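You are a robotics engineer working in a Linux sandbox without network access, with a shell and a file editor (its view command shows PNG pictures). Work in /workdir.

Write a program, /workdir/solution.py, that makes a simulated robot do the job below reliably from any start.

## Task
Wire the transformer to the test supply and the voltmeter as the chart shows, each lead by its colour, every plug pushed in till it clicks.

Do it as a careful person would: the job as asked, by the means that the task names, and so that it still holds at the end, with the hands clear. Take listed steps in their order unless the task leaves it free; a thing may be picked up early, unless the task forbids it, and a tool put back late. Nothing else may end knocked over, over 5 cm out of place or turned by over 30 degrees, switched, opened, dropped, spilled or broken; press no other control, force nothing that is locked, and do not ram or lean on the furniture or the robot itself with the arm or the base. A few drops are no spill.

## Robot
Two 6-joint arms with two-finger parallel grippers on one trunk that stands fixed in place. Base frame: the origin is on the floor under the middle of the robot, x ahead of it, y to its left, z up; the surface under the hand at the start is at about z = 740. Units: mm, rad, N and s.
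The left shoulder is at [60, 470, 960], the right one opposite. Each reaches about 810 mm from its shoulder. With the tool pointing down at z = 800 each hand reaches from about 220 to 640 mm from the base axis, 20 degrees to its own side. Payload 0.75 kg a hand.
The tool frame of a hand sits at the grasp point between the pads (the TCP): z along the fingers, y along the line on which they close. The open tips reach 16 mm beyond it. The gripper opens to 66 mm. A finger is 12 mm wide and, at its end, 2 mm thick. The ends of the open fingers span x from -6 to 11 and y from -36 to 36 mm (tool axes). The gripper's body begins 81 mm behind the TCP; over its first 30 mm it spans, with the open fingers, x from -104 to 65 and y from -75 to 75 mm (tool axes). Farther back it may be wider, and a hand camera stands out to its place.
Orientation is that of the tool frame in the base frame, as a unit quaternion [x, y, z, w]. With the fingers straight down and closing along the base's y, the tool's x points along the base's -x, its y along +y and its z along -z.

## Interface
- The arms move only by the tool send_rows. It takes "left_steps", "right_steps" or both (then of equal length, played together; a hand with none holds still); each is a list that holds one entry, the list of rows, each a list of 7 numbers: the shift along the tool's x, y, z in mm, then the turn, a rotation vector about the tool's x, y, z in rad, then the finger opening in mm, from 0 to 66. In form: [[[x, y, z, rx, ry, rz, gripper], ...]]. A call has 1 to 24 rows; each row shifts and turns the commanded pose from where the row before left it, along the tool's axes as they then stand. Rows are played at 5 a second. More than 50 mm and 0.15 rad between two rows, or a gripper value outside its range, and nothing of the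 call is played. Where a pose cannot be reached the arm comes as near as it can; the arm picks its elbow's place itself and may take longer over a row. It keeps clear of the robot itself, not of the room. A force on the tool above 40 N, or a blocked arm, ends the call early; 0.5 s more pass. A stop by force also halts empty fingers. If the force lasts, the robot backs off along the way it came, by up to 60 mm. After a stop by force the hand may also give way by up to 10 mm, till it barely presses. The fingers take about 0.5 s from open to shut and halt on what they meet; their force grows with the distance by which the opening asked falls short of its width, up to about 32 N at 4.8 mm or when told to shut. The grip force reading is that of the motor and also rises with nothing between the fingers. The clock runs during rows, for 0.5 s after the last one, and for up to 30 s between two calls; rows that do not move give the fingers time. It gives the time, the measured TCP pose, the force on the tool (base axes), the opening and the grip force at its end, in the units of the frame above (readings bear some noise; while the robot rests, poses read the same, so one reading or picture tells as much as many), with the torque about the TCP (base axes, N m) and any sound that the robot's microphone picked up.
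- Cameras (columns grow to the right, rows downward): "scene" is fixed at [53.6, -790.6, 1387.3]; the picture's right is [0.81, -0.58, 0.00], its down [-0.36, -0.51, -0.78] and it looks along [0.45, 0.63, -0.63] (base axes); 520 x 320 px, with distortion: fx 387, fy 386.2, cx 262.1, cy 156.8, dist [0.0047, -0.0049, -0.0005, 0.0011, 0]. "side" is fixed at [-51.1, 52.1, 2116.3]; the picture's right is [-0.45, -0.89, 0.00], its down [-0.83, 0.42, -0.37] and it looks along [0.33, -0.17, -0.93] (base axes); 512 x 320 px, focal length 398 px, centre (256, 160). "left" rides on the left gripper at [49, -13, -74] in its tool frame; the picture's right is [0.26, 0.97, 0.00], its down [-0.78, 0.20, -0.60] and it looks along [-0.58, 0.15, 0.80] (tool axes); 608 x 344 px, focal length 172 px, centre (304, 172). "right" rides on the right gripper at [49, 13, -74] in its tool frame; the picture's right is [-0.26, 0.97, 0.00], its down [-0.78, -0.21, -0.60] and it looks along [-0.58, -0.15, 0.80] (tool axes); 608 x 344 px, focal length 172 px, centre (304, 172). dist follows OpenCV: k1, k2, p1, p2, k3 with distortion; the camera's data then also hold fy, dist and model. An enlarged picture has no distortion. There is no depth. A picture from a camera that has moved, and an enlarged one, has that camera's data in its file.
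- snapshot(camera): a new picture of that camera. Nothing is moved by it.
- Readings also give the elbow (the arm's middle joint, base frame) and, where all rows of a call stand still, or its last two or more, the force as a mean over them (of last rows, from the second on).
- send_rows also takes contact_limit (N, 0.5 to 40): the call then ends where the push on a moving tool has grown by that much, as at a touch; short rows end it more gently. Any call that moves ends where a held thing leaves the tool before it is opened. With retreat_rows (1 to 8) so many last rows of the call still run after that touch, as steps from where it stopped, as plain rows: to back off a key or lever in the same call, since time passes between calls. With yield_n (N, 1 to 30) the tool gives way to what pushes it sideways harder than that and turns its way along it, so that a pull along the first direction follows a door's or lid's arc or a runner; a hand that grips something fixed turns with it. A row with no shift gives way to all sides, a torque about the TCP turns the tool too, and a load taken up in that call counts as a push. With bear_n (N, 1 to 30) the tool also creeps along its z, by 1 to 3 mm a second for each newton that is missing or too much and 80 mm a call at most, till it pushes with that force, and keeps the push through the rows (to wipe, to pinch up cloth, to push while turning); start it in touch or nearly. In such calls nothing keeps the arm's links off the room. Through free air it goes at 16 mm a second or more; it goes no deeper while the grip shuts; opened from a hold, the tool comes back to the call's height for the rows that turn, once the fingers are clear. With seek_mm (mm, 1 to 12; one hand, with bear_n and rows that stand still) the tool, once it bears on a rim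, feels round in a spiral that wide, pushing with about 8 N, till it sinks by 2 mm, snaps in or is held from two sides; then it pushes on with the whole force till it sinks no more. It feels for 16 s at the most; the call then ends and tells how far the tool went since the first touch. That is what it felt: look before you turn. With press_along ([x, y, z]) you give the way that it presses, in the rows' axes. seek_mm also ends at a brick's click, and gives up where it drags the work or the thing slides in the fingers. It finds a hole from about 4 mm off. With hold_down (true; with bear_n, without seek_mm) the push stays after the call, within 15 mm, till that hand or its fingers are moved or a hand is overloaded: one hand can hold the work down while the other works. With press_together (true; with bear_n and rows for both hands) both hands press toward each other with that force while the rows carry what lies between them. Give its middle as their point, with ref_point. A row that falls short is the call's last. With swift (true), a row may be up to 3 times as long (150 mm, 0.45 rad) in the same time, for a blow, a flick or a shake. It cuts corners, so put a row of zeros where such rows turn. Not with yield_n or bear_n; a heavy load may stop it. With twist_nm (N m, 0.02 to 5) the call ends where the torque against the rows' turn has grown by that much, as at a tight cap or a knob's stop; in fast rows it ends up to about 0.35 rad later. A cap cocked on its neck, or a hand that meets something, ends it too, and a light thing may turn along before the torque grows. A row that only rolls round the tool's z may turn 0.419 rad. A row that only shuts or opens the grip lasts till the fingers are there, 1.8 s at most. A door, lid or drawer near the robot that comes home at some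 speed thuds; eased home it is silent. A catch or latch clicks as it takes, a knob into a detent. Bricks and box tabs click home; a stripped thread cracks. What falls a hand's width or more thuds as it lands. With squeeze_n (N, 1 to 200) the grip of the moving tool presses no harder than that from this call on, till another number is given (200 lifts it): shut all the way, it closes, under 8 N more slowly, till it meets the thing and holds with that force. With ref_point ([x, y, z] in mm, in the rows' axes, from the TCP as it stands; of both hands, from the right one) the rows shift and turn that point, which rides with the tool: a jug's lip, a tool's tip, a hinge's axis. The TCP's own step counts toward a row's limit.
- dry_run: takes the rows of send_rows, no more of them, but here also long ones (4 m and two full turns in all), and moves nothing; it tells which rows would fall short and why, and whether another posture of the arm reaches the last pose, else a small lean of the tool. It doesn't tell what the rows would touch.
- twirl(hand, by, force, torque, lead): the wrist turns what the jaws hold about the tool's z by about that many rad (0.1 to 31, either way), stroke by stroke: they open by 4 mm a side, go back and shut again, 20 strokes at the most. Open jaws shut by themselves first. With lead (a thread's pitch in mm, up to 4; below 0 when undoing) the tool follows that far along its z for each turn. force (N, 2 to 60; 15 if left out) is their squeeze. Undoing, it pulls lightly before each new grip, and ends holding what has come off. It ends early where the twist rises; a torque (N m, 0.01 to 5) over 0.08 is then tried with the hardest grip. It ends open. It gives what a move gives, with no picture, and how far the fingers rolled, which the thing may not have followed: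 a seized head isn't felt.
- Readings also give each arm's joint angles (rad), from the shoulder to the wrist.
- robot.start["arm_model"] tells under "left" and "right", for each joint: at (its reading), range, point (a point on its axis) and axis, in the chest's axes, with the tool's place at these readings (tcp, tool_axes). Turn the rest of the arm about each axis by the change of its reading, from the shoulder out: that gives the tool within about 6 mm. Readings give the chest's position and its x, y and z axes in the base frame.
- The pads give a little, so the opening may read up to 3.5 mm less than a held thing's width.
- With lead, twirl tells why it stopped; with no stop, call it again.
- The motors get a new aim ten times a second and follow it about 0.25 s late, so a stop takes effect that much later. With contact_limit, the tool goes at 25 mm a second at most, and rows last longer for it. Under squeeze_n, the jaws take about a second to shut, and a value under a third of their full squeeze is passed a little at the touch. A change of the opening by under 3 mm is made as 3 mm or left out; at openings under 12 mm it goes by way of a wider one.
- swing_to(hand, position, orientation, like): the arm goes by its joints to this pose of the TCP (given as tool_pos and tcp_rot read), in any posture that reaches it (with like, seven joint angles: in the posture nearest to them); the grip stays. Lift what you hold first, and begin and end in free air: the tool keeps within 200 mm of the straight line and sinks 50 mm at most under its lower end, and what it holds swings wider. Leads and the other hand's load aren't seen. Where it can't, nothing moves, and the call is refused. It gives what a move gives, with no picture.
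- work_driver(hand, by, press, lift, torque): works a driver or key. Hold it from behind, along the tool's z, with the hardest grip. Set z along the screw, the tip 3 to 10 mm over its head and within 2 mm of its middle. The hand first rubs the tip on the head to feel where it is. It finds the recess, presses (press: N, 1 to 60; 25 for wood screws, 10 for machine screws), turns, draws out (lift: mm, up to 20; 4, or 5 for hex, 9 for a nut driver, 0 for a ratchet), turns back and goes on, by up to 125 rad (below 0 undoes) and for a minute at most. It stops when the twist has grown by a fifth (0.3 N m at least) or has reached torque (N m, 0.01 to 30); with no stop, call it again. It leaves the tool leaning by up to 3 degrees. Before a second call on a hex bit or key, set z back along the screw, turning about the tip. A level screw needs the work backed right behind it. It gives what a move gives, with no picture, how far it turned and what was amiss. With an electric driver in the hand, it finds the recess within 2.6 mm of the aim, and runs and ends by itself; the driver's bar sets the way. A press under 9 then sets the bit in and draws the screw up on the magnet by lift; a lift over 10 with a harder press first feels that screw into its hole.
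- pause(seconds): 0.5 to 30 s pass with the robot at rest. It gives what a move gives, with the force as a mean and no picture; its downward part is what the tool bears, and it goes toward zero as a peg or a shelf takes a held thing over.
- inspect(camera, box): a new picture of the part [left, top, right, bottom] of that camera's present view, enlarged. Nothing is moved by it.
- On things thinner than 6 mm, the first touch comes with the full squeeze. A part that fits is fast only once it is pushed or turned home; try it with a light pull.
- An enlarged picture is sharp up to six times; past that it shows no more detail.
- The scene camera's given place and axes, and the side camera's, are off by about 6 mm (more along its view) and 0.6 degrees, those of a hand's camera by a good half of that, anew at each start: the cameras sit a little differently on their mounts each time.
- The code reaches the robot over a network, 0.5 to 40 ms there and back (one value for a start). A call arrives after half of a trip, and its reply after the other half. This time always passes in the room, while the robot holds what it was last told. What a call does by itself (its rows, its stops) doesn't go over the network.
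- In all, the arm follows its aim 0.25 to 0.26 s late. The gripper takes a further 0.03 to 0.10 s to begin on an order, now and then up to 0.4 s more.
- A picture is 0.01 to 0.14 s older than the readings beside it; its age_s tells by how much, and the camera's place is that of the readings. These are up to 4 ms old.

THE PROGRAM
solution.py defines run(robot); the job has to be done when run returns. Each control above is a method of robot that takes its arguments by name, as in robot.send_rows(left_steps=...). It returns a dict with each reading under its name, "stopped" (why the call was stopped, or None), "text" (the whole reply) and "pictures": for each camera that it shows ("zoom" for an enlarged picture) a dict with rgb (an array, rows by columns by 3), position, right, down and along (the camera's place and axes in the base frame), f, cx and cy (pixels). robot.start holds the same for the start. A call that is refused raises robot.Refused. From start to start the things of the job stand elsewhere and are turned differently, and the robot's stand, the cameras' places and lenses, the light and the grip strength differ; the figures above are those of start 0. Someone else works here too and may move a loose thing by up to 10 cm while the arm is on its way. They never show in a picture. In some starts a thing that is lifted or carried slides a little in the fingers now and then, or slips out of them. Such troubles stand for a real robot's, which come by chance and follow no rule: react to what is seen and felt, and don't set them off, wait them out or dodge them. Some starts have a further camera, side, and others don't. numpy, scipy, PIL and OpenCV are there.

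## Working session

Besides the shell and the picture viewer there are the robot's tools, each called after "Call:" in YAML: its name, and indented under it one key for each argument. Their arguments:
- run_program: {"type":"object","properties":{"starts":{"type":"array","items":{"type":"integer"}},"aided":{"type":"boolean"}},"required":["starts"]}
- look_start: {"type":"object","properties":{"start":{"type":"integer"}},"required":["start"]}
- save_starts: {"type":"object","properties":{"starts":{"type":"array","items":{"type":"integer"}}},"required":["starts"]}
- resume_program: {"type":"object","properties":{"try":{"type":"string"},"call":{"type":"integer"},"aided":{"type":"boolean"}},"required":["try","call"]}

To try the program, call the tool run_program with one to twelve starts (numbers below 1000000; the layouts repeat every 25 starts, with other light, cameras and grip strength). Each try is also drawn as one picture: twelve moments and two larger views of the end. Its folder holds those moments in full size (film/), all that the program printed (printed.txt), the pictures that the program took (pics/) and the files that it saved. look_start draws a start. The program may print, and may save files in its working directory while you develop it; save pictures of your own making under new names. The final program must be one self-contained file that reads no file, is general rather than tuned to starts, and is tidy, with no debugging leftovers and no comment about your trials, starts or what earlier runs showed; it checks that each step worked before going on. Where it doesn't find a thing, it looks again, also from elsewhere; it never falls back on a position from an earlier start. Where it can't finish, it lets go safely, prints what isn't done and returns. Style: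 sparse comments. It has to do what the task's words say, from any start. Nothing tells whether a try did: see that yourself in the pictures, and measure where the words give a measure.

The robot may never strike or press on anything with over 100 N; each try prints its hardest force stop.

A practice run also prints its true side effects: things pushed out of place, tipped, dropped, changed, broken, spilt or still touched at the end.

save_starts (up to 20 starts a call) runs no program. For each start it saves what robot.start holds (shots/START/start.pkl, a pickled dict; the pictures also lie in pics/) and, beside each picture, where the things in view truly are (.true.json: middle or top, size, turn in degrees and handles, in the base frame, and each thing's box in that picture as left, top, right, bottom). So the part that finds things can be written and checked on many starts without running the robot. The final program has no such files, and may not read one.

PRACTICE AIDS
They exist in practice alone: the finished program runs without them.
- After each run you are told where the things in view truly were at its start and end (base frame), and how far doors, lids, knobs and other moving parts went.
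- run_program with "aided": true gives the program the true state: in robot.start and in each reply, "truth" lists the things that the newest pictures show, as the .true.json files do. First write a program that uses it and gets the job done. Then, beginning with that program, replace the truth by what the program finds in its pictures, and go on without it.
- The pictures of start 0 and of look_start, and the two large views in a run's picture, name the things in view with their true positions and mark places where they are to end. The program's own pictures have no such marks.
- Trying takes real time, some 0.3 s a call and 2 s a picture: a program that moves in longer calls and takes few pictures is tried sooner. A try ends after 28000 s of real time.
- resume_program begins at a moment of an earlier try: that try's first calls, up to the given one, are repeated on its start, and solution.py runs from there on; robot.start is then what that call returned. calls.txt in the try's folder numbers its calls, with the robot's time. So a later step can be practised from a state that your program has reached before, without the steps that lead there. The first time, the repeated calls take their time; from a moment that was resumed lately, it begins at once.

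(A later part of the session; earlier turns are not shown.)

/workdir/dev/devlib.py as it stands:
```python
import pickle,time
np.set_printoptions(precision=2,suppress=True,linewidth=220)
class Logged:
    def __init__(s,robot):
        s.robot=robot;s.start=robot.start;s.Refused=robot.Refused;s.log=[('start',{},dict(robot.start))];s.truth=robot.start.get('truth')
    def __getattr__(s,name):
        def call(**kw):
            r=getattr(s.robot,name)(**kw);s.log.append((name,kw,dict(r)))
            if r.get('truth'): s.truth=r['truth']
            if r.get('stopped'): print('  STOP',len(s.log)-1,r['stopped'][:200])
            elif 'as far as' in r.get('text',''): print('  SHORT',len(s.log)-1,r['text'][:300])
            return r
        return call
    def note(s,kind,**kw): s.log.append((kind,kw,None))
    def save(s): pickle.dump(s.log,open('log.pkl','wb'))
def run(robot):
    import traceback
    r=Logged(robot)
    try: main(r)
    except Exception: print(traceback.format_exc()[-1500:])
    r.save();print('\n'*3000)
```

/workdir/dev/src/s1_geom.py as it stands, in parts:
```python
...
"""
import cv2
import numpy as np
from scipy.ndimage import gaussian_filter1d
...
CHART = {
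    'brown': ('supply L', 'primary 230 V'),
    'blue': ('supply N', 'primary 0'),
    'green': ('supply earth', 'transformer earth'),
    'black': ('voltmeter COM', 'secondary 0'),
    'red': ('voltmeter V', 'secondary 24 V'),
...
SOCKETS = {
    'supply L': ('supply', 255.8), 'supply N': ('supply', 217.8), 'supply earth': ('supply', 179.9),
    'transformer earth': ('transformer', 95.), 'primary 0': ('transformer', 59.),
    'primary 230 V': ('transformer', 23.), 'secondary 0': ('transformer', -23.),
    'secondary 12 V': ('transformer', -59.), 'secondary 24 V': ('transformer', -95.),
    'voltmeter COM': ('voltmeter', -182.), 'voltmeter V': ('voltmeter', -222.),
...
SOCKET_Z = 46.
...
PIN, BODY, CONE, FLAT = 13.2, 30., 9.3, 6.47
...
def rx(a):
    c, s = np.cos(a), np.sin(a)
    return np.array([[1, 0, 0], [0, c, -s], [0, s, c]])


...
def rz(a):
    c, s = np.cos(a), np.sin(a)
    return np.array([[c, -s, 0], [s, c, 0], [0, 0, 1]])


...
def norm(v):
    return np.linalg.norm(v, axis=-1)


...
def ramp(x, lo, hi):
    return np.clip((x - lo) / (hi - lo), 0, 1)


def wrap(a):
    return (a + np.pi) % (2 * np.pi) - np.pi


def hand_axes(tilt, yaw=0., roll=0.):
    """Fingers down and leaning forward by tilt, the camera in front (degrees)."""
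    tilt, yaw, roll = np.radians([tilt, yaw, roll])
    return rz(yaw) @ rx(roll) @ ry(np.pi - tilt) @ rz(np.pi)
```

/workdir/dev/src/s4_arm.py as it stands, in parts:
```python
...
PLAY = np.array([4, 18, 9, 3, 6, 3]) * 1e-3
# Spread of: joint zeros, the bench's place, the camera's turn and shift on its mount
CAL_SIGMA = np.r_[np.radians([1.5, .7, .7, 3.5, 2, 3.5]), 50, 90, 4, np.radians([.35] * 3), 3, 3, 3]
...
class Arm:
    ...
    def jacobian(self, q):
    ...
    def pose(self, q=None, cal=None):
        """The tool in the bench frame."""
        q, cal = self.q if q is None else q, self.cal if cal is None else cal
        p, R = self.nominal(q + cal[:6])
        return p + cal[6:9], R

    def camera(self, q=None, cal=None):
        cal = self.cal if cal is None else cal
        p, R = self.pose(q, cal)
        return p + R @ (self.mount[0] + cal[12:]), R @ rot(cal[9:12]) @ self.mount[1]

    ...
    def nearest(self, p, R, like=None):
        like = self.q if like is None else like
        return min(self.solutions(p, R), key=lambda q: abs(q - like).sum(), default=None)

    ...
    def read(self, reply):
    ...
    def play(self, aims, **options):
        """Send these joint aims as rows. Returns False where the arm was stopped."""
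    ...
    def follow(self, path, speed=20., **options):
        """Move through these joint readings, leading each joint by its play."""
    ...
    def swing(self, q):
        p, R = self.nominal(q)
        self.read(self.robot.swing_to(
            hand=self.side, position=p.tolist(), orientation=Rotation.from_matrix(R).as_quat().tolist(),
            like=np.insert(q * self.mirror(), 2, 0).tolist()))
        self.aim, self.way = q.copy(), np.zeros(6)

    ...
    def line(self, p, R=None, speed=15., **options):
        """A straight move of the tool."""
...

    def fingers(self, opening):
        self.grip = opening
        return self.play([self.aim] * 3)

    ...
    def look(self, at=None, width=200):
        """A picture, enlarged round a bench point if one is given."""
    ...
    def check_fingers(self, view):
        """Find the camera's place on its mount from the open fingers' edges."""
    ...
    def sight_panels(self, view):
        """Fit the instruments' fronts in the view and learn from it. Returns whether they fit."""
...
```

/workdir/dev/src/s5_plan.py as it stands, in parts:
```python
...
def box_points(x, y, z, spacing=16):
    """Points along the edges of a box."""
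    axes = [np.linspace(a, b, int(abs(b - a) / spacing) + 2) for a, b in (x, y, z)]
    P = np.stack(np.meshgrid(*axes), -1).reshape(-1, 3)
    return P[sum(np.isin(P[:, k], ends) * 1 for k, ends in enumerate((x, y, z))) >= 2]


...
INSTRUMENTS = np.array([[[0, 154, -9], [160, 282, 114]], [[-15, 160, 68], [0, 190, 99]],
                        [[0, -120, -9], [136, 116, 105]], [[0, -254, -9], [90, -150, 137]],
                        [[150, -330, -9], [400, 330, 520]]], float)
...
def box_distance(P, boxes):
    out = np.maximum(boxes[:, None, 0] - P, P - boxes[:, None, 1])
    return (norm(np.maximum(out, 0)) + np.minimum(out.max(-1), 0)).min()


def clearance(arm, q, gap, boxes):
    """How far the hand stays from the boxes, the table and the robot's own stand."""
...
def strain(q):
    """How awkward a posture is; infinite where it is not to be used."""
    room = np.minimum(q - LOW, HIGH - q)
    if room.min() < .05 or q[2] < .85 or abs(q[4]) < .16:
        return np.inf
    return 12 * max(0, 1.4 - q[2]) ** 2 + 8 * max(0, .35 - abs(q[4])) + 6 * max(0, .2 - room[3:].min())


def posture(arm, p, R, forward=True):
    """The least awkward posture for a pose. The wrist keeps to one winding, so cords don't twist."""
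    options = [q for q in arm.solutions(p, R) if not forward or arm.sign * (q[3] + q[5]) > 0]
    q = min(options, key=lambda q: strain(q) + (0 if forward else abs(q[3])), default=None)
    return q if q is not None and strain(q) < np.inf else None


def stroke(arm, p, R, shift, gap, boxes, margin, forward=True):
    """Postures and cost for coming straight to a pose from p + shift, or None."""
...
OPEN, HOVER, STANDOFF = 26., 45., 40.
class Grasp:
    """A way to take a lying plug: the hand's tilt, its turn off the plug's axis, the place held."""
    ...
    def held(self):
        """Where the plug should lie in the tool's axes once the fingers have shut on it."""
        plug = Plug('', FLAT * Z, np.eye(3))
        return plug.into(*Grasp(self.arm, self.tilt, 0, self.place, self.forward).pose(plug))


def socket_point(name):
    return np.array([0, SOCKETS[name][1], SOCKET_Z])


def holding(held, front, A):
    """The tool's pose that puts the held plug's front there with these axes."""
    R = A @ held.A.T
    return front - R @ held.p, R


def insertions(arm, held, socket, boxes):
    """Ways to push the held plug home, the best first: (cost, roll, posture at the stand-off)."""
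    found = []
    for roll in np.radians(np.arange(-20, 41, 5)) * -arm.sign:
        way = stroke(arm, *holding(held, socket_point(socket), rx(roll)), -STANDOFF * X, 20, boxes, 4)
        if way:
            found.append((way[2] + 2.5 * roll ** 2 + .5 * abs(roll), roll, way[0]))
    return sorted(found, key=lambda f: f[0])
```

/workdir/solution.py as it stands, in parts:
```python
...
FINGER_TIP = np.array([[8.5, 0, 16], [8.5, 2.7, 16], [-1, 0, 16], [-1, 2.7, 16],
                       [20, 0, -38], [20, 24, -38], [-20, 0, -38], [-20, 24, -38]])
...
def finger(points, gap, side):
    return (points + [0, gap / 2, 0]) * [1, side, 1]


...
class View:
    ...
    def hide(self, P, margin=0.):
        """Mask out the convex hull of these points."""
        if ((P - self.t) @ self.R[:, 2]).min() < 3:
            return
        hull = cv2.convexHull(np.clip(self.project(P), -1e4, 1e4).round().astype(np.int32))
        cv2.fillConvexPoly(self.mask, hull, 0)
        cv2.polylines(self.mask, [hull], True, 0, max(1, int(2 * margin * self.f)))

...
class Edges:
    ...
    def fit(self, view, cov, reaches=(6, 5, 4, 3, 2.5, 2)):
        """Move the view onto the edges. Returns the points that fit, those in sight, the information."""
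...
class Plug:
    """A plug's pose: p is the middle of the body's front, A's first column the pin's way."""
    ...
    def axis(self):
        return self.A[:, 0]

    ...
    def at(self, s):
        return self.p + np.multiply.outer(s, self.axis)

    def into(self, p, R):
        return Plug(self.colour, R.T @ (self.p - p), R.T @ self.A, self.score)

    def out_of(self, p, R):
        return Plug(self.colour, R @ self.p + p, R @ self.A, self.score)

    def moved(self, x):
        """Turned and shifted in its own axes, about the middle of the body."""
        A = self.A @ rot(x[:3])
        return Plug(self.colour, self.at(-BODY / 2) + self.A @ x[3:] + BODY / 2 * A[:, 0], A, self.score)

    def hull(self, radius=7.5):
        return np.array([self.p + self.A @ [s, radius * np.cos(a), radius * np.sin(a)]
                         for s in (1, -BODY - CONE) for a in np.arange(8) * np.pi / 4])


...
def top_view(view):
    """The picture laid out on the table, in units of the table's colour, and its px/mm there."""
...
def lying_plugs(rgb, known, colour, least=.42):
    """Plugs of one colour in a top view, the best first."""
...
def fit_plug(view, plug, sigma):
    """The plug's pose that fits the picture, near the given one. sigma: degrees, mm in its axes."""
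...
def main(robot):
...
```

```bash
cd /workdir/dev; cat > src/s6_job.py <<'E'


# ---------------------------------------------------------------- the job

PARK = np.array([-.47, -.55, 2.33, .22, 1.11, 2.43])
# Places (x, y, z) and turns (tilt, yaw, roll) from which the left hand sights the instruments
SIGHTS = (((-180, 120, 260), (45, 0, 0)), ((-170, 60, 200), (45, -25, -10)), ((-160, 220, 170), (45, 15, 15)),
          ((-120, 120, 130), (40, 20, -15)), ((-90, 200, 90), (35, 0, 10)), ((-90, 90, 90), (35, 0, -10)))
CORD = 300.
PLUG_GAP = 10.5, 13.


class Trouble(Exception):
    pass


class Job:
    def __init__(self, robot):
        self.robot = robot
        self.arms = [Arm(robot, side) for side in ('left', 'right')]
        self.active, self.held = None, None
        self.seated = {}
        self.loose = {colour: [] for colour in CHART}
        self.costs = {}

    def open_sockets(self, colour):
        return [socket for socket in CHART[colour] if socket not in self.seated]

    def boxes(self):
        plugs = [socket_point(socket) + [[-42, -7, -7], [0, 7, 7]] for socket in self.seated]
        return np.array([*INSTRUMENTS, *plugs])

    # moving about

    def room(self, arm, q):
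        room = clearance(arm, q, max(arm.gap, arm.grip), self.boxes())
        if self.held:
            room = min(room, box_distance(self.held.out_of(*arm.pose(q)).at(np.array([PIN, 0])), self.boxes()) - 7)
        return room

    def go(self, arm, q):
        """Bring the arm to this posture through free air."""
        if self.active is not arm:
            self.park()
            self.active = arm
        for _ in range(3):
            p0, p1 = arm.pose()[0], arm.pose(q)[0]
            need, best = min(15, self.room(arm, arm.q), self.room(arm, q)) - 1, None
            for up, back in ((0, 0), (1, 0), (30, 0), (30, 30), (70, 20), (70, 70), (130, 30), (130, -40)):
                via = [np.r_[(p0 + u * (p1 - p0))[:2], max(p0[2], p1[2]) + up] - back * X for u in (.15, .85)]
                path = arm.path(q, via if up else [])
                room = min(self.room(arm, step) for step in path)
                if best is None or room > best[0]:
                    best = room, path
                if room >= need:
                    break
            arm.follow(best[1])
            if room < need or abs(arm.q - q).max() > .06: print('  go room %.0f' % best[0], q, ((arm.q - q) * 1000).round())  # DEV
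            self.check_grip(arm)
            if abs(arm.q - q).max() < .08:
                return
        if self.held:
            raise Trouble(f'the {arm.side} arm cannot get there')
        arm.swing(q)

    def park(self):
        arm = self.active
        if arm:
            self.go(arm, PARK * [arm.sign, 1, 1, arm.sign, 1, arm.sign])
        self.active = None

    def check_grip(self, arm):
        if self.held and arm.gap < PLUG_GAP[0] - 2:
            self.held = None
            raise Trouble('the plug slipped out of the fingers')

    # seeing

    def calibrate(self, arm):
        mirror = np.array([1, arm.sign, 1])
        for k, (place, turn) in enumerate(SIGHTS):
            q = posture(arm, place * mirror, hand_axes(*np.multiply(turn, [1, arm.sign, arm.sign])))
            if q is None or self.room(arm, q) < 10 or (k > 1 and not arm.sightings):
                continue
            self.go(arm, q)
            view = arm.look()
            if not arm.mount_info.any():
                arm.check_fingers(view)
            if arm.sight_panels(view):
                arm.sight_panels(arm.look(np.array([0, np.clip(arm.pose()[0][1], -200, 200), SOCKET_Z]), 300))
        print(arm.side, len(arm.sightings), np.degrees(arm.cal[:6]), arm.cal[6:9], np.degrees(arm.cal[9:12]), arm.cal[12:])  # DEV
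        if len(arm.sightings) < 4:
            raise Trouble(f'the {arm.side} camera does not find the instruments')

    def viewpoint(self, arm, point):
        """A posture that looks down on this part of the table."""
        options = []
        for back, height, tilt, yaw in itertools.product((50, 15, -25), (130, 170), (30, 12), (0, -25)):
            p = np.array([min(point[0] - back, -90), point[1], height])
            q = posture(arm, p, hand_axes(tilt, arm.sign * yaw))
            if q is not None and clearance(arm, q, 66, self.boxes()) > 15:
                options.append((strain(q) + (50 - back) / 60 + height / 80 - tilt / 60 - yaw / 60, q))
        return min(options, key=lambda o: o[0], default=(np.inf, None))

    def scan(self, point, colours, arm=None):
        """Look down on a point and note the plugs of these colours that lie round it."""
        options = [(*self.viewpoint(a, point), a) for a in ([arm] if arm else self.arms)]
        cost, q, arm = min(options, key=lambda o: o[0] + 1.5 * (o[2] is not self.active))
        if q is None:
            return
        arm.grip = 66.
        self.go(arm, q)
        view = arm.look()
        for socket in self.seated:
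            view.hide(Plug('', socket_point(socket), np.eye(3)).hull(9))
        for low, high in INSTRUMENTS[:4]:
            view.hide(box_points(*zip(low, high), 500))
        self.robot.note('scan', t=view.t, R=view.R, mask=view.mask, colours=colours)  # DEV
        rgb, detail = top_view(view)
        for colour in colours:
            known, wanted = self.loose[colour], len(self.open_sockets(colour))
            for guess in lying_plugs(rgb, detail > .4, colour)[:4]:
                if len(known) == wanted or any(norm(p.at(-15) - guess.at(-15)) < 20 for p in known):
                    continue
                plug = self.examine(arm, guess, [4, 3, 8, 4, 4, 1.5])
                if plug and all(norm(p.at(-15) - plug.at(-15)) > 11 for p in known):
                    known.append(plug)

    def examine(self, arm, guess, sigma):
        """A lying plug's pose from an enlarged picture, or None if it isn't there."""
        middle = guess.at(-10)
        view = arm.look(middle, np.clip(21000 / norm(arm.camera()[0] - middle), 100, 220))
        self.robot.note('plug', t=view.t, R=view.R, mask=view.mask, colour=guess.colour, p=guess.p, A=guess.A, sigma=sigma)  # DEV
        plug = fit_plug(view, guess, sigma)
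        print('  see', guess.colour, '%.2f' % guess.score, plug.at(-13).round(1), round(plug.yaw), '%.2f %.2f' % (plug.score, plug.fit), self.robot.error(plug))  # DEV
        return plug if plug.score > .45 and plug.fit > .55 else None

    def find(self, colour):
        """Look anew for this lead's loose plugs: where they were, then everywhere."""
        wanted = len(self.open_sockets(colour))
        places = [plug.at(-15) for plug in self.loose[colour]]
        near = np.mean([p[1] for p in places] or [SOCKETS[s][1] for s in CHART[colour]])
        grid = sorted(itertools.product((-90, -200), (-360, -220, -80, 60, 200, 340)), key=lambda p: abs(p[1] - near))
        self.loose[colour] = []
        for point in places + grid:
            self.scan(point, [colour])
            if len(self.loose[colour]) == wanted:
                return
        if not self.loose[colour]:
            raise Trouble(f'no loose {colour} plug is to be seen')

    def look_at_held(self, arm, sigma):
        now = self.held.out_of(*arm.pose())
        view = arm.look(now.at(-9), 170)
        view.mask = view.open
        for side in (-1, 1):
            view.hide(arm.pose()[0] + finger(FINGER_TIP, 15, side) @ arm.pose()[1].T)
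        self.robot.note('plug', t=view.t, R=view.R, mask=view.mask, colour=now.colour, p=now.p, A=now.A, sigma=sigma)  # DEV
        plug = fit_plug(view, now, sigma)
        if plug.fit < .55:
            plug = fit_plug(view, now, np.maximum(sigma, [3, 12, 2, 7, .7, 3]))
        h = plug.into(*arm.pose()); print('  held tip', h.at(PIN).round(1), 'ax %.1f %.1f' % (np.degrees(np.arctan2(h.axis[2], h.axis[0])), np.degrees(h.axis[1])), '%.2f %.2f' % (plug.score, plug.fit), self.robot.error(plug))  # DEV
        if plug.fit < .45:
            raise Trouble('the plug does not lie in the fingers as it should')
        self.held = plug.into(*arm.pose())

    # planning

    def insertion_cost(self, grasp, socket):
        key = grasp.arm.side, grasp.tilt, grasp.place, socket
        if key not in self.costs:
            ways = insertions(grasp.arm, grasp.held(), socket, self.boxes(), 7)
            self.costs[key] = ways[0][0] if ways else np.inf
        return self.costs[key]

    def direct(self, plug, socket):
        """The cost and the grasp for taking this plug straight to the socket."""
        best, boxes = (np.inf, None), self.boxes()
        for arm, tilt, skew in itertools.product(self.arms, (30, 25, 35, 20), (0, -8, 8, -16, 16, -24, 24)):
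            grasp = Grasp(arm, tilt, skew)
            cost = grasp.cost + .04 * abs(tilt - 30) + self.insertion_cost(grasp, socket)
            if cost < best[0]:
                way = stroke(arm, *grasp.pose(plug), HOVER * Z, OPEN, boxes, 4)
                if way and cost + way[2] < best[0]:
                    best = cost + way[2], grasp
        return best

    def choose(self, colour):
        """The plug to take next, its socket, and the grasp if it can go there directly."""
        options = []
        for plug, socket in itertools.product(self.loose[colour], self.open_sockets(colour)):
            cost, grasp = self.direct(plug, socket)
            cost = min(cost, 8) + abs(plug.p[1] - SOCKETS[socket][1]) / 200
            for other, last in itertools.product(self.loose[colour], self.open_sockets(colour)):
                if other is not plug and last != socket:
                    apart = other.at(-BODY) - socket_point(socket) + 40 * X
                    turn = np.radians(np.clip(apart[1] * .45, -70, 70) - other.yaw)
                    after = other.moved(np.array([0, 0, turn, 0, 0, 0]))
                    crossed = apart[1] * (other.p[1] - plug.p[1]) < 0
                    cost += .7 * min(self.direct(after, last)[0], 8) + max(0, norm(apart) - 200) / 15 + 3 * crossed
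            options.append((cost, plug, socket, grasp))
        return min(options, key=lambda o: o[0])[1:]

    def next_lead(self, colours):
        """A lead that is begun, else the one whose cord will least cover other plugs."""
        for colour in colours:
            if len(self.open_sockets(colour)) == 1:
                return colour

        def covers(a, b):
            y0, y1 = (SOCKETS[s][1] for s in CHART[a])
            u = np.linspace(0, np.pi, 30)
            cord = np.c_[-40 - np.sqrt(21000 - .25 * (y1 - y0) ** 2) * np.sin(u) ** .6,
                         y0 + (y1 - y0) * (1 - np.cos(u)) / 2]
            return sum(ramp(norm(cord - plug.at(-18)[:2]).min(), 55, 20) for plug in self.loose[b])

        table = {(a, b): covers(a, b) for a, b in itertools.permutations(colours, 2)}
        return min(itertools.permutations(colours),
                   key=lambda order: sum(table[pair] for pair in itertools.combinations(order, 2)))[0]

    # handling

    def pick(self, plug, grasp):
        arm = grasp.arm
        for _ in range(3):
            way = stroke(arm, *grasp.pose(plug), HOVER * Z, OPEN, self.boxes(), 1, grasp.forward)
            if not way:
                raise Trouble(f'the {plug.colour} plug is out of reach')
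            arm.grip = 50.
            self.go(arm, way[0])
            seen = self.examine(arm, plug, [4, 3, 8, 4, 4, 1])
            if not seen:
                raise Trouble(f'the {plug.colour} plug is not where it was')
            shift, plug = norm(seen.at(PIN) - plug.at(PIN)) + norm(seen.at(-BODY) - plug.at(-BODY)), seen
            if shift < 20:
                break
        p, R = grasp.pose(plug)
        arm.grip = OPEN
        for height in (20, 8, 2, 0):
            arm.line(p + height * Z, R, 10)
        print('  down', (arm.pose()[0] - p).round(1), arm.force)  # DEV
        arm.fingers(0)
        if not PLUG_GAP[0] < arm.gap < PLUG_GAP[1]:
            raise Trouble(f'the fingers shut to {arm.gap:.1f} mm, not on the {plug.colour} plug')
        self.held = grasp.held()
        self.held.colour = plug.colour
        self.look_at_held(arm, [3, 2, 2, 3, .7, 1.5])
        arm.line(arm.pose()[0] + 55 * Z)
        self.check_grip(arm)

    def release(self, arm, way):
        self.held = None
        arm.relax()
        arm.fingers(22)
        arm.line(arm.pose()[0] + way)

    def put_down(self, arm, spot):
        p, R = holding(self.held, spot.p, spot.A)
        p[2] = max(p[2] + .5, 1 - (finger(FINGER_TIP[:4], arm.gap, 1) @ R[2]).min())
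        q = posture(arm, p + HOVER * Z, R, self.held.axis[0] > 0)
        if q is not None:
            self.go(arm, q)
            for height in (15, 4, 0):
                arm.line(p + height * Z, R, 10)
        self.loose[spot.colour].append(spot)
        self.release(arm, 60 * Z)

    def line_up(self, arm, socket):
        """Bring the pin's tip just before the hole. Returns the hole's place and the plug's axes."""
        hole = socket_point(socket)
        for first in (True, False):
            ways = insertions(arm, self.held, socket, self.boxes(), 1)
            if not ways:
                raise Trouble(f'the plug, as it is held, cannot be brought to {socket}')
            A = rx(ways[0][1])
            if first:
                q = arm.nearest(*holding(self.held, hole - 68 * X + 18 * Z, A), ways[0][2])
                self.go(arm, q if q is not None and self.room(arm, q) > 0 else ways[0][2])
            else:
                arm.line(*holding(self.held, hole - 42 * X, A))
            self.check_grip(arm)
            self.look_at_held(arm, [2, 6, .6, 2, .25, 1])
        view = arm.look(hole, 260)
        view.hide(self.held.out_of(*arm.pose()).hull(9))
        if not arm.sight_panels(view):
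            raise Trouble(f'{socket} is not seen clearly')
        t, R = arm.camera()
        hole = t + R @ view.R.T @ (hole - view.t)
        print('  hole', (hole - socket_point(socket)).round(1), view.fit[:2], 'roll %.0f' % np.degrees(ways[0][1]), arm.q)  # DEV
        for gap in (20, 12, 7, 3, 2, 1):
            arm.line(*holding(self.held, hole - (PIN + gap) * X, A), 8)
            self.check_grip(arm)
            if gap == 7:
                self.look_at_held(arm, [1, 3, .4, 1.5, .2, .6])
            miss = self.held.out_of(*arm.pose()).at(PIN) - hole
            if gap <= 3: print('  near', miss.round(1))  # DEV
            if gap <= 3 and norm(miss[1:]) < .9 or miss[0] > -1:
                break
        return hole, A

    def push(self, arm, hole, A):
        """Push the plug straight in, harder where it halts. Returns whether it clicked."""
        force, idle = 0., arm.force[0]
        depth = self.held.out_of(*arm.pose()).at(PIN)[0] - hole[0]
        lead = arm.leading(X)
        while force < (14 if depth < 2 else 42) and depth < PIN + 6 and norm(arm.force) < 38:
            ideal = arm.nearest(*holding(self.held, hole + (depth - PIN) * X, A))
            if ideal is None:
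                break
            lead += .35 * (ideal - arm.q)
            J = arm.jacobian(arm.q)
            ahead = np.linalg.lstsq(J, np.r_[1.8 * X, 0, 0, 0], rcond=None)[0]
            played = arm.play([ideal + ahead + lead + force * J[0] / STIFFNESS])
            self.check_grip(arm)
            tip = self.held.out_of(*arm.pose()).at(PIN) - hole
            self.robot.note('push', q=arm.q, aim=arm.aim, tip=tip, force=force, F=arm.force, J=J)  # DEV
            self.trace.append('%.0f:%.1f,%.1f,%.1f,%.0f' % (force, *tip, arm.force[0] - idle))  # DEV
            if 'snap' in str(arm.reply.get('heard')):
                return True
            if not played:
                break
            force += 3 * ramp(tip[0] - depth, 1.5, .3)
            depth = tip[0]
        return False

    def insert(self, arm, socket):
        for _ in range(3):
            self.trace = []  # DEV
            clicked = self.push(arm, *self.line_up(arm, socket))
            print('  push', clicked, arm.force, ' '.join(self.trace), self.robot.error(self.held.out_of(*arm.pose())))  # DEV
            if clicked:
                self.seated[socket], self.costs = self.held.colour, {}
                self.release(arm, np.array([-25, 0, 45]))
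                return
            arm.look(self.held.out_of(*arm.pose()).at(-9), 170)  # DEV
            arm.relax()
            arm.line(arm.pose()[0] - 40 * X, speed=8)
            self.check_grip(arm)
        raise Trouble(f'the plug does not click into {socket}')

    def relocate(self, plug, socket):
        """Lay the plug where it can be taken for its socket."""
        boxes, options = self.boxes(), []
        others = [p.at(s) for plugs in self.loose.values() for p in plugs if p is not plug for s in (10, -15, -50)]
        partner = ([socket_point(s) - 40 * X for s in CHART[plug.colour] if s in self.seated]
                   + [p.at(-40) for p in self.loose[plug.colour] if p is not plug])
        grasps = [Grasp(arm, tilt, skew, -18, forward) for arm, tilt, skew, forward in itertools.product(
            self.arms, (15, 25, 5), (0, -20, 20), (True, False))]
        grasps = [(g, stroke(g.arm, *g.pose(plug), HOVER * Z, OPEN, boxes, 4, g.forward)) for g in grasps]
        grasps = sorted([(way[2] + g.cost + 1.5 * (not g.forward), k, g) for k, (g, way) in enumerate(grasps) if way])
        spots = []
        for x, y in itertools.product((-50, -75, -100), np.arange(-340, 341, 20)):
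            spot = Plug(plug.colour, np.array([x, y, FLAT]), np.eye(3))
            crowd = sum(ramp(norm(p - spot.at(-18)), 55, 25) for p in others)
            far = sum(max(0, norm(p - spot.at(-40)) - 130) / 25 + ramp(norm(p - spot.at(-40)), 60, 30) * 3 for p in partner)
            spots.append((3 * crowd + far + norm(spot.p - plug.p) / 150, len(spots), spot))
        for cost, _, spot in sorted(spots)[:40]:
            if options and cost > min(options)[0]:
                break
            cost += max(self.direct(spot.moved(np.array([0, 0, turn, 0, 0, 0])), socket)[0] for turn in (-.4, .4))
            for price, _, grasp in grasps if cost < np.inf else []:
                way = stroke(grasp.arm, *holding(grasp.held(), spot.p, spot.A), HOVER * Z, OPEN, boxes, 4, grasp.forward)
                if way:
                    options.append((cost + price + way[2], len(options), spot, grasp))
        if not options:
            raise Trouble(f'the {plug.colour} plug cannot be brought within reach of {socket}')
        _, _, spot, grasp = min(options)
        print(' relocate', grasp.arm.side, grasp.tilt, grasp.skew, grasp.forward, spot.p)  # DEV
        self.pick(plug, grasp)
        self.loose[plug.colour].remove(plug)
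        self.put_down(grasp.arm, spot)

    def step(self, colour):
        self.find(colour)
        plug, socket, grasp = self.choose(colour)
        print(colour, plug.at(-13).round(), round(plug.yaw), '->', socket, grasp and (grasp.arm.side, grasp.tilt, grasp.skew), 't', self.active.reply['time'], len(self.robot.log))  # DEV
        if grasp is None:
            return self.relocate(plug, socket)
        self.pick(plug, grasp)
        self.loose[colour].remove(plug)
        self.insert(grasp.arm, socket)

    def recover(self):
        """Lay down what is held and lift the open hand."""
        arm = self.active
        if self.held:
            now = self.held.out_of(*arm.pose())
            self.put_down(arm, Plug(now.colour, np.array([min(now.p[0], -70), now.p[1], FLAT]), rz(np.radians(now.yaw))))
        elif arm and arm.pose()[0][2] < 80:
            arm.fingers(max(OPEN, arm.grip))
            arm.line(arm.pose()[0] + 60 * Z)

    def work(self):
        for arm in self.arms:
            arm.swing(PARK * [arm.sign, 1, 1, arm.sign, 1, arm.sign])
        for arm in self.arms[::-1]:
            self.calibrate(arm)
            for y in (90, 280):
                self.scan((-100, arm.sign * y), list(CHART), arm)
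        tries = dict.fromkeys(CHART, 0)
        while True:
            colours = [c for c in CHART if self.open_sockets(c) and tries[c] < 6]
            if not colours:
                break
            colour = self.next_lead(colours)
            tries[colour] += 1
            try:
                self.step(colour)
            except Trouble as trouble:
                print('TROUBLE', trouble, len(self.robot.log))  # DEV
                self.recover()
        self.park()
        print('seated', len(self.seated), 'time', self.arms[0].reply['time'], self.arms[1].reply['time'])  # DEV
E
python - <<'E'
s=open('/workdir/dev/src/s1_geom.py').read()
s=s.replace('import cv2\n','import itertools\n\nimport cv2\n')
open('/workdir/dev/src/s1_geom.py','w').write(s)
s=open('/workdir/dev/src/s5_plan.py').read()
s=s.replace("def insertions(arm, held, socket, boxes):","def insertions(arm, held, socket, boxes, margin):").replace("-STANDOFF * X, 20, boxes, 4)","-STANDOFF * X, 20, boxes, margin)")
open('/workdir/dev/src/s5_plan.py','w').write(s)
s=open('/workdir/dev/src/s4_arm.py').read()
s=s.replace("# Spread of: joint","STIFFNESS = np.array([170, 170, 400, 100, 100, 100]) * 1e3\n# Spread of: joint")
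s=s.replace('''    def fingers(self, opening):''','''    def leading(self, way):
        """The joints' leads that just keep the tool moving this way."""
        rates = np.linalg.lstsq(self.jacobian(self.q), np.r_[way, 0, 0, 0], rcond=None)[0]
        turned = (abs(rates) > 6e-4) & (np.sign(rates) != self.way)
        self.way = np.where(turned, np.sign(rates), self.way)
        return np.where(turned, self.sag + self.way * PLAY, self.aim - self.q)

    def relax(self):
        self.way = np.zeros(6)
        return self.play([self.q + self.sag])

    def fingers(self, opening):''')
open('/workdir/dev/src/s4_arm.py','w').write(s)
s=open('/workdir/dev/devlib.py').read()
s=s.replace("    def note(s,kind","""    def error(s,plug):
        T=s.truth
        if not T: return ''
        tr=[t for t in (s.start.get('truth') or [])+T if 'transf' in t['name']]
        c=[t for t in T if t['name']==plug.colour+' plug']
        if not tr or not c: return ''
        o=np.array(tr[-1]['centre'])+[-68,-3.5,0];o[2]=740
        t=min(c,key=lambda t:norm(np.array(t['centre'])-o-plug.at(-13)))
        return 'E%s y%.0f p%.0f/%.0f'%((plug.at(-13.2)-np.array(t['centre'])+o).round(1),np.degrees(wrap(np.radians(plug.yaw-t['yaw']-90))),np.degrees(np.arcsin(plug.axis[2])),90-t['tilt'])
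    def note(s,kind""")
s=s.replace("try: main(r)","try: Job(r).work()")
open('/workdir/dev/devlib.py','w').write(s)
E
cat > build.sh <<'E'
#!/bin/bash
cd /workdir/dev; cat src/s*.py devlib.py $1 > ../solution.py; python -c "import ast;ast.parse(open('../solution.py').read())"
E
./build.sh
```

```text
(no output)
```

Call:
run_program:
  starts: [3]
  aided: true

```text
start 3: the program ran to its end; ended at 1114 s after 1324 calls; force stops 8, the hardest at 40 N; side effects: none; picture: runs/011_start3/film.png
truly, at the start (base frame, mm): brown lead middle [275.0, 200.0, 743.0]; brown plug middle [382.0, 232.0, 746.0], turned -92.0 degrees; brown plug middle [380.0, 160.0, 746.0], turned -92.0 degrees; blue lead middle [285.0, 336.0, 743.0]; blue plug middle [397.0, 344.0, 746.0], turned -105.0 degrees; blue plug middle [379.0, 274.0, 746.0], turned -105.0 degrees; green lead middle [332.0, 55.0, 743.0]; green plug middle [443.0, 72.0, 746.0], turned -100.0 degrees; green plug middle [431.0, 2.0, 746.0], turned -100.0 degrees; black lead middle [362.0, -200.0, 743.0]; black plug middle [472.0, -178.0, 746.0], turned -97.0 degrees; black plug middle [462.0, -249.0, 746.0], turned -97.0 degrees; red lead middle [315.0, -75.0, 743.0]; red plug middle [423.0, -48.0, 746.0], turned -95.0 degrees; red plug middle [418.0, -120.0, 746.0], turned -95.0 degrees; rewound transformer middle [587.0, 50.0, 792.0], turned -90.0 degrees
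truly, at the end (base frame, mm): brown lead middle [419.0, 187.0, 762.0]; brown plug middle [503.0, 303.0, 787.0], turned -89.0 degrees; brown plug middle [507.0, 70.0, 788.0], turned -91.0 degrees; blue lead middle [421.0, 188.0, 778.0]; blue plug middle [507.0, 106.0, 788.0], turned -91.0 degrees; blue plug middle [507.0, 265.0, 788.0], turned -89.0 degrees; green lead middle [332.0, 55.0, 743.0]; green plug middle [443.0, 72.0, 746.0], turned -100.0 degrees; green plug middle [431.0, 2.0, 746.0], turned -100.0 degrees; black lead middle [435.0, -55.0, 765.0]; black plug middle [507.0, -135.0, 788.0], turned -90.0 degrees; black plug middle [502.0, 23.0, 787.0], turned -87.0 degrees; red lead middle [377.0, -59.0, 754.0]; red plug middle [447.0, -45.0, 746.0], turned -102.0 degrees; red plug middle [502.0, -49.0, 787.0], turned -87.0 degrees
```

```bash
cd /workdir; grep -v '^$' runs/011_start3/printed.txt | cut -c1-420 | head -90
```

```text
right 12 [-0.26 -0.17 -0.11  1.06 -1.26  3.22] [-524.73  -47.78 -743.22] [-0.17 -0.13 -0.09] [-0.3   1.59  3.03]
  see brown 0.70 [-137.6  182.8    4.7] -4 0.67 0.95 E[-0.8 -2.7 -1.3] y-2 p1/0
  see brown 0.51 [-141.5  108.3    6.6] -18 0.48 0.30 E[-2.7 -5.2  0.6] y-16 p1/0
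  see green 0.78 [-89.1 -46.5   4. ] -11 0.89 0.97 E[-1.3 -2.  -2. ] y-1 p2/0
  see green 0.59 [-76.9  24.3   3.4] -10 0.89 0.95 E[-1.1 -1.2 -2.6] y0 p0/0
  see black 0.92 [ -48.8 -224.8    4.2] -6 0.81 0.92 E[-2.  -0.2 -1.8] y1 p3/0
  see black 0.62 [ -59.  -291.3    7.2] -1 0.83 0.11 E[-2.2  4.2  1.2] y6 p1/0
  see black 0.53 [-129.1 -288.5    6.9] -1 0.19 0.21 E[-72.3   7.    0.9] y6 p0/0
  see black 0.49 [-103.1 -157.4   10.2] -5 0.44 0.43 E[-56.3  67.1   4.2] y2 p-1/0
  see red 0.95 [-96.9 -96.3   4.7] -4 0.99 0.96 E[-1.1 -1.8 -1.4] y1 p3/0
  see red 0.92 [-102.2 -167.5    3.7] -4 0.98 0.91 E[-1.4 -1.  -2.4] y1 p3/0
  see black 0.92 [ -57.9 -295.8    4.7] -8 0.90 0.89 E[-1.1 -0.3 -1.3] y-1 p4/0
left 12 [-0.57  0.26 -0.22  1.89  0.97  2.92] [-518.87  -48.78 -743.26] [ 0.05  0.23 -0.32] [ 2.27  4.78 -3.05]
  see brown 0.87 [-140.2  114.4    6.5] 1 -0.03 0.17 E[-1.4  0.9  0.5] y3 p-0/0
  see brown 0.51 [-203.5  113.5    6.5] -180 -0.04 0.00 E[-64.3  -0.    0.5] y-178 p0/0
  see brown 0.44 [-234.9  105.3    6.5] -160 -0.04 0.00 E[-95.7  -8.1   0.5] y-158 p0/0
  see blue 0.75 [-124.9  291.2    6.4] -18 0.18 0.38 E[-3.1 -6.2  0.4] y-3 p1/0
  see blue 0.61 [-136.7  225.1    6.4] -20 -0.03 0.04 E[ 3.1 -2.4  0.4] y-5 p-0/0
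  see blue 0.99 [-124.4  296.     7. ] -14 0.21 0.86 E[-2.6 -1.4  0.9] y1 p2/0
  see blue 0.90 [-131.5  222.3    6.8] -24 0.12 0.17 E[ 8.3 -5.1  0.8] y-9 p-0/0
  see blue 0.54 [-225.   334.     6.5] 0 -0.04 0.00 E[-103.2   36.5    0.5] y15 p0/0
  see blue 0.49 [-180.1  313.8    6.5] -20 -0.04 0.00 E[-58.3  16.4   0.5] y-5 p0/0
  see brown 0.80 [-138.1  185.2    5.3] -2 0.71 0.86 E[-1.3 -0.3 -0.7] y-0 p4/0
  see brown 0.69 [-140.9  113.4    4.2] -3 0.65 0.86 E[-2.1 -0.1 -1.8] y-1 p-1/0
brown [-141.  113.    4.] -3 -> primary 230 V ('left', 25, 0) t 56.9 99
  see brown 0.65 [-141.1  112.7    4. ] -2 0.92 0.82 E[-2.3 -0.8 -2. ] y-0 p-0/0
  down [-1.5 -1.4 -1. ] [-6.7 10.9  4.3]
  held tip [36.7 -0.6 26.4] ax 21.2 -0.7 0.60 0.81 E[-2.2 -0.9 -1.6] y0 p4/0
  held tip [36.8 -0.7 26.3] ax 20.7 -0.7 0.59 0.79 E[-1.8 -0.5 -2.2] y0 p0/3
  held tip [36.8 -0.6 26.1] ax 20.2 -0.8 0.60 0.77 E[-2.4 -0.7 -2.4] y0 p1/3
  hole [-0.3  0.  -0.5] (np.int64(221), np.int64(221)) roll -10 [-0.84  0.67  1.52  0.23  0.56  2.03]
  held tip [36.9 -0.6 26.1] ax 20.2 -0.7 0.53 0.89 E[-2.   0.  -2.8] y1 p0/4
  near [-3.9 -0.8 -0.8]
  near [-1.5 -0.6  0.7]
  push True [-26.3  14.5   2.8] 0:0.1,-0.2,0.2,-8 0:0.2,-0.2,0.1,-10 3:0.5,0.2,0.3,-4 6:1.0,0.6,0.7,-13 9:3.5,1.1,1.8,-11 9:6.4,1.1,1.8,-12 9:8.1,1.0,1.5,-18 9:8.7,0.9,1.3,-19 11:9.8,0.7,0.8,-20 12:12.9,0.4,0.1,-19 E[-0.8 -0.1 -3.4] y0 p-0/2
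  see brown 0.85 [-131.3  178.8    5. ] 55 0.89 0.96 E[-1.4 -1.9 -1. ] y-0 p0/0
brown [-131.  179.    5.] 55 -> supply L ('left', 30, 0) t 87.3 152
  see brown 0.89 [-131.2  179.5    4.7] 55 0.85 0.95 E[-1.4 -1.1 -1.3] y-0 p4/0
  down [-0.3 -0.3 -0.5] [ 2.2 -4.9  6. ]
  held tip [33.8 -0.4 28.8] ax 26.7 -0.5 0.40 0.85 E[-1.4 -1.1 -2.7] y-0 p3/0
  held tip [34.  -0.6 28.5] ax 25.7 -0.8 0.52 0.90 E[-2.1 -0.5 -3.1] y0 p1/3
  held tip [34.  -0.5 28.4] ax 25.4 -0.7 0.54 0.88 E[-1.8 -0.9 -2.9] y0 p0/4
  hole [-0.5 -0.2 -0.6] (np.int64(163), np.int64(163)) roll 5 [-0.53  0.38  2.11  0.75  0.39  1.89]
  held tip [34.  -0.6 28.4] ax 25.3 -0.8 0.50 0.89 E[-1.4 -0.9 -3.5] y1 p0/5
  near [-3.3  0.7  1.5]
  near [-1.9 -0.9  0.2]
  near [-0.7 -1.  -0.8]
  push False [-37.9   7.6   5. ] 0:-0.0,-0.2,-0.7,-5 2:0.3,0.2,-0.1,-2 5:0.6,0.3,0.0,-2 8:1.2,0.4,0.3,-4 10:3.7,0.8,1.3,-1 10:4.8,0.4,1.2,-10 11:6.8,0.4,1.3,-9 11:8.3,0.5,0.9,-17 11:9.1,0.6,0.2,-18 13:9.6,0.4,0.0,-13 16:9.8,0.4,-0.1,-20 19:10.0,0.2,-0.3,-23 22:10.1,0.5,-0.1,-26 E[-0.7 -0.4 -3.6] y0 p-0/3
  STOP 206 stopped in row 4 (left hand): the force on the tool passed its limit at 40 N (the readings are from after the stop); the commanded pose is now the measured one
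  STOP 207 stopped in row 3 (left hand): the force on the tool passed its limit at 40 N (the readings are from after the stop); the commanded pose is now the measured one
  go room -9 [-0.57  0.28  2.18  0.71  0.43  1.91] [  83.  132. -176.  -73.  -16.  143.]
TROUBLE the plug slipped out of the fingers 208
  see brown 0.53 [-94.4 226.7   6.6] -138 0.25 0.25 E[-78.2 -29.7 -40.4] y-138 p0/-2
  see brown 0.51 [-130.8  185.5    6.5] -130 -0.02 0.00 E[-114.7  -70.9  -40.5] y-130 p-0/-2
  see brown 0.50 [-115.9  212.5    6.5] -139 0.27 0.02 E[-99.7 -43.8 -40.5] y-139 p0/-2
  see brown 0.50 [  1.2 265.4   8.4] -1 0.49 0.10 E[ 17.    8.9 -38.6] y-1 p-1/-2
  see brown 0.54 [-83.4  28.8   8. ] 149 0.35 0.32 E[-71.2   5.2 -40. ] y150 p4/0
  see brown 0.54 [-131.4  115.5    7.1] -89 0.19 0.19 E[-119.4   92.2  -40.9] y-88 p2/0
  see brown 0.53 [-24.1 -12.9   5.9] -32 0.15 0.13 E[-12.3 -36.3 -42.1] y-31 p-0/0
  see brown 0.50 [-130.1  161.8    6.7] 83 0.33 0.25 E[-114.1  -94.9  -40.3] y83 p0/-2
  see brown 0.55 [-95.7  55.2   6.6] 142 0.15 0.22 E[-83.6  31.6 -41.4] y143 p-0/0
  see brown 0.52 [-94.6 239.    5.6] -128 0.13 0.23 E[-78.5 -17.3 -41.4] y-128 p-2/-2
  see brown 0.51 [-70.6 268.9   6.3] -140 0.30 0.05 E[-54.5  12.6 -40.7] y-140 p-1/-2
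  see brown 0.51 [-101.7   53.7    6.5] -65 0.23 0.19 E[-89.8  30.4 -41.5] y-64 p-2/0
  see brown 0.57 [-128.   107.6    6.8] -76 0.32 0.17 E[-116.    84.3  -41.2] y-75 p1/0
  see brown 0.52 [-130.   153.5    7.4] 85 0.20 0.17 E[-114.1 -103.2  -39.6] y85 p1/-2
  see brown 0.52 [-128.   168.6    6.8] 82 0.24 0.25 E[-112.   -88.1  -40.3] y82 p2/-2
  see brown 0.52 [-117.5   82.5    6.7] -53 0.39 0.12 E[-105.6   59.2  -41.3] y-52 p0/0
  see brown 0.49 [ -4.4 237.1   8. ] -1 0.55 0.11 E[ 11.4 -19.4 -39. ] y-1 p1/-2
  see brown 0.49 [-63.5 228.2   7. ] -164 0.26 0.19 E[-47.3 -28.3 -40. ] y-164 p1/-2
  see brown 0.48 [-124.1  184.6    7.9] -123 0.22 0.28 E[-108.   -71.8  -39.2] y-123 p2/-2
  see brown 0.44 [-131.7  169.2    6.5] 76 0.33 0.19 E[-115.7  -87.4  -40.5] y76 p-1/-2
  see brown 0.50 [-114.1  200.4    6.8] -139 0.26 0.15 E[-98.  -56.  -40.2] y-139 p1/-2
  see brown 0.48 [-118.2   50.3    4.1] -78 0.36 0.21 E[-106.3   27.   -43.9] y-77 p-6/0
  see brown 0.48 [-127.9  169.1    6.4] -113 0.32 0.19 E[-111.8  -87.2  -40.6] y-113 p-2/-2
  see brown 0.48 [-132.5  140.1    6.1] 86 0.23 0.15 E[-116.6 -116.6  -40.9] y86 p-0/-2
  see brown 0.54 [-51.6  50.3   6.8] 175 0.17 0.00 E[-39.4  26.8 -41.2] y176 p0/0
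  see brown 0.47 [-58.9  56.5   6.7] 167 -0.04 0.24 E[-46.7  32.9 -41.3] y168 p-1/0
TROUBLE no loose brown plug is to be seen 299
  see brown 0.53 [-95.4 226.3   6.6] -138 0.23 0.24 E[-79.2 -30.1 -40.4] y-138 p0/-2
  see brown 0.51 [-130.8  185.5    6.5] -130 -0.02 0.00 E[-114.7  -70.9  -40.5] y-130 p0/-2
  see brown 0.50 [-93.5  35.8   6. ] -41 0.33 0.28 E[-81.7  12.4 -42. ] y-40 p-1/0
  see brown 0.50 [-50.6 257.2   6. ] -163 0.32 0.28 E[-34.4   0.8 -41. ] y-163 p1/-2
  see brown 0.54 [-82.1  38.1   6.8] -34 0.34 0.24 E[-70.3  14.7 -41.2] y-33 p-4/0
  see brown 0.53 [-23.3  -7.8   5.8] -28 0.11 0.24 E[-11.4 -31.2 -42.2] y-27 p3/0
  see brown 0.50 [-128.3  169.6    7.5] 73 0.39 0.20 E[-112.4  -87.1  -39.5] y73 p1/-2
  see brown 0.49 [-113.6  195.8    7.1] -133 0.28 0.14 E[-97.5 -60.6 -39.9] y-133 p0/-2
  see brown 0.55 [-80.9  39.5   6.5] -36 0.48 0.21 E[-69.1  16.1 -41.5] y-35 p0/0
  see brown 0.52 [-91.3 242.7   5.5] -128 0.11 0.18 E[-75.2 -13.7 -41.5] y-128 p0/-2
  see brown 0.51 [-64.8 271.9   5.6] -141 0.32 0.12 E[-48.6  15.6 -41.3] y-141 p-3/-2
```

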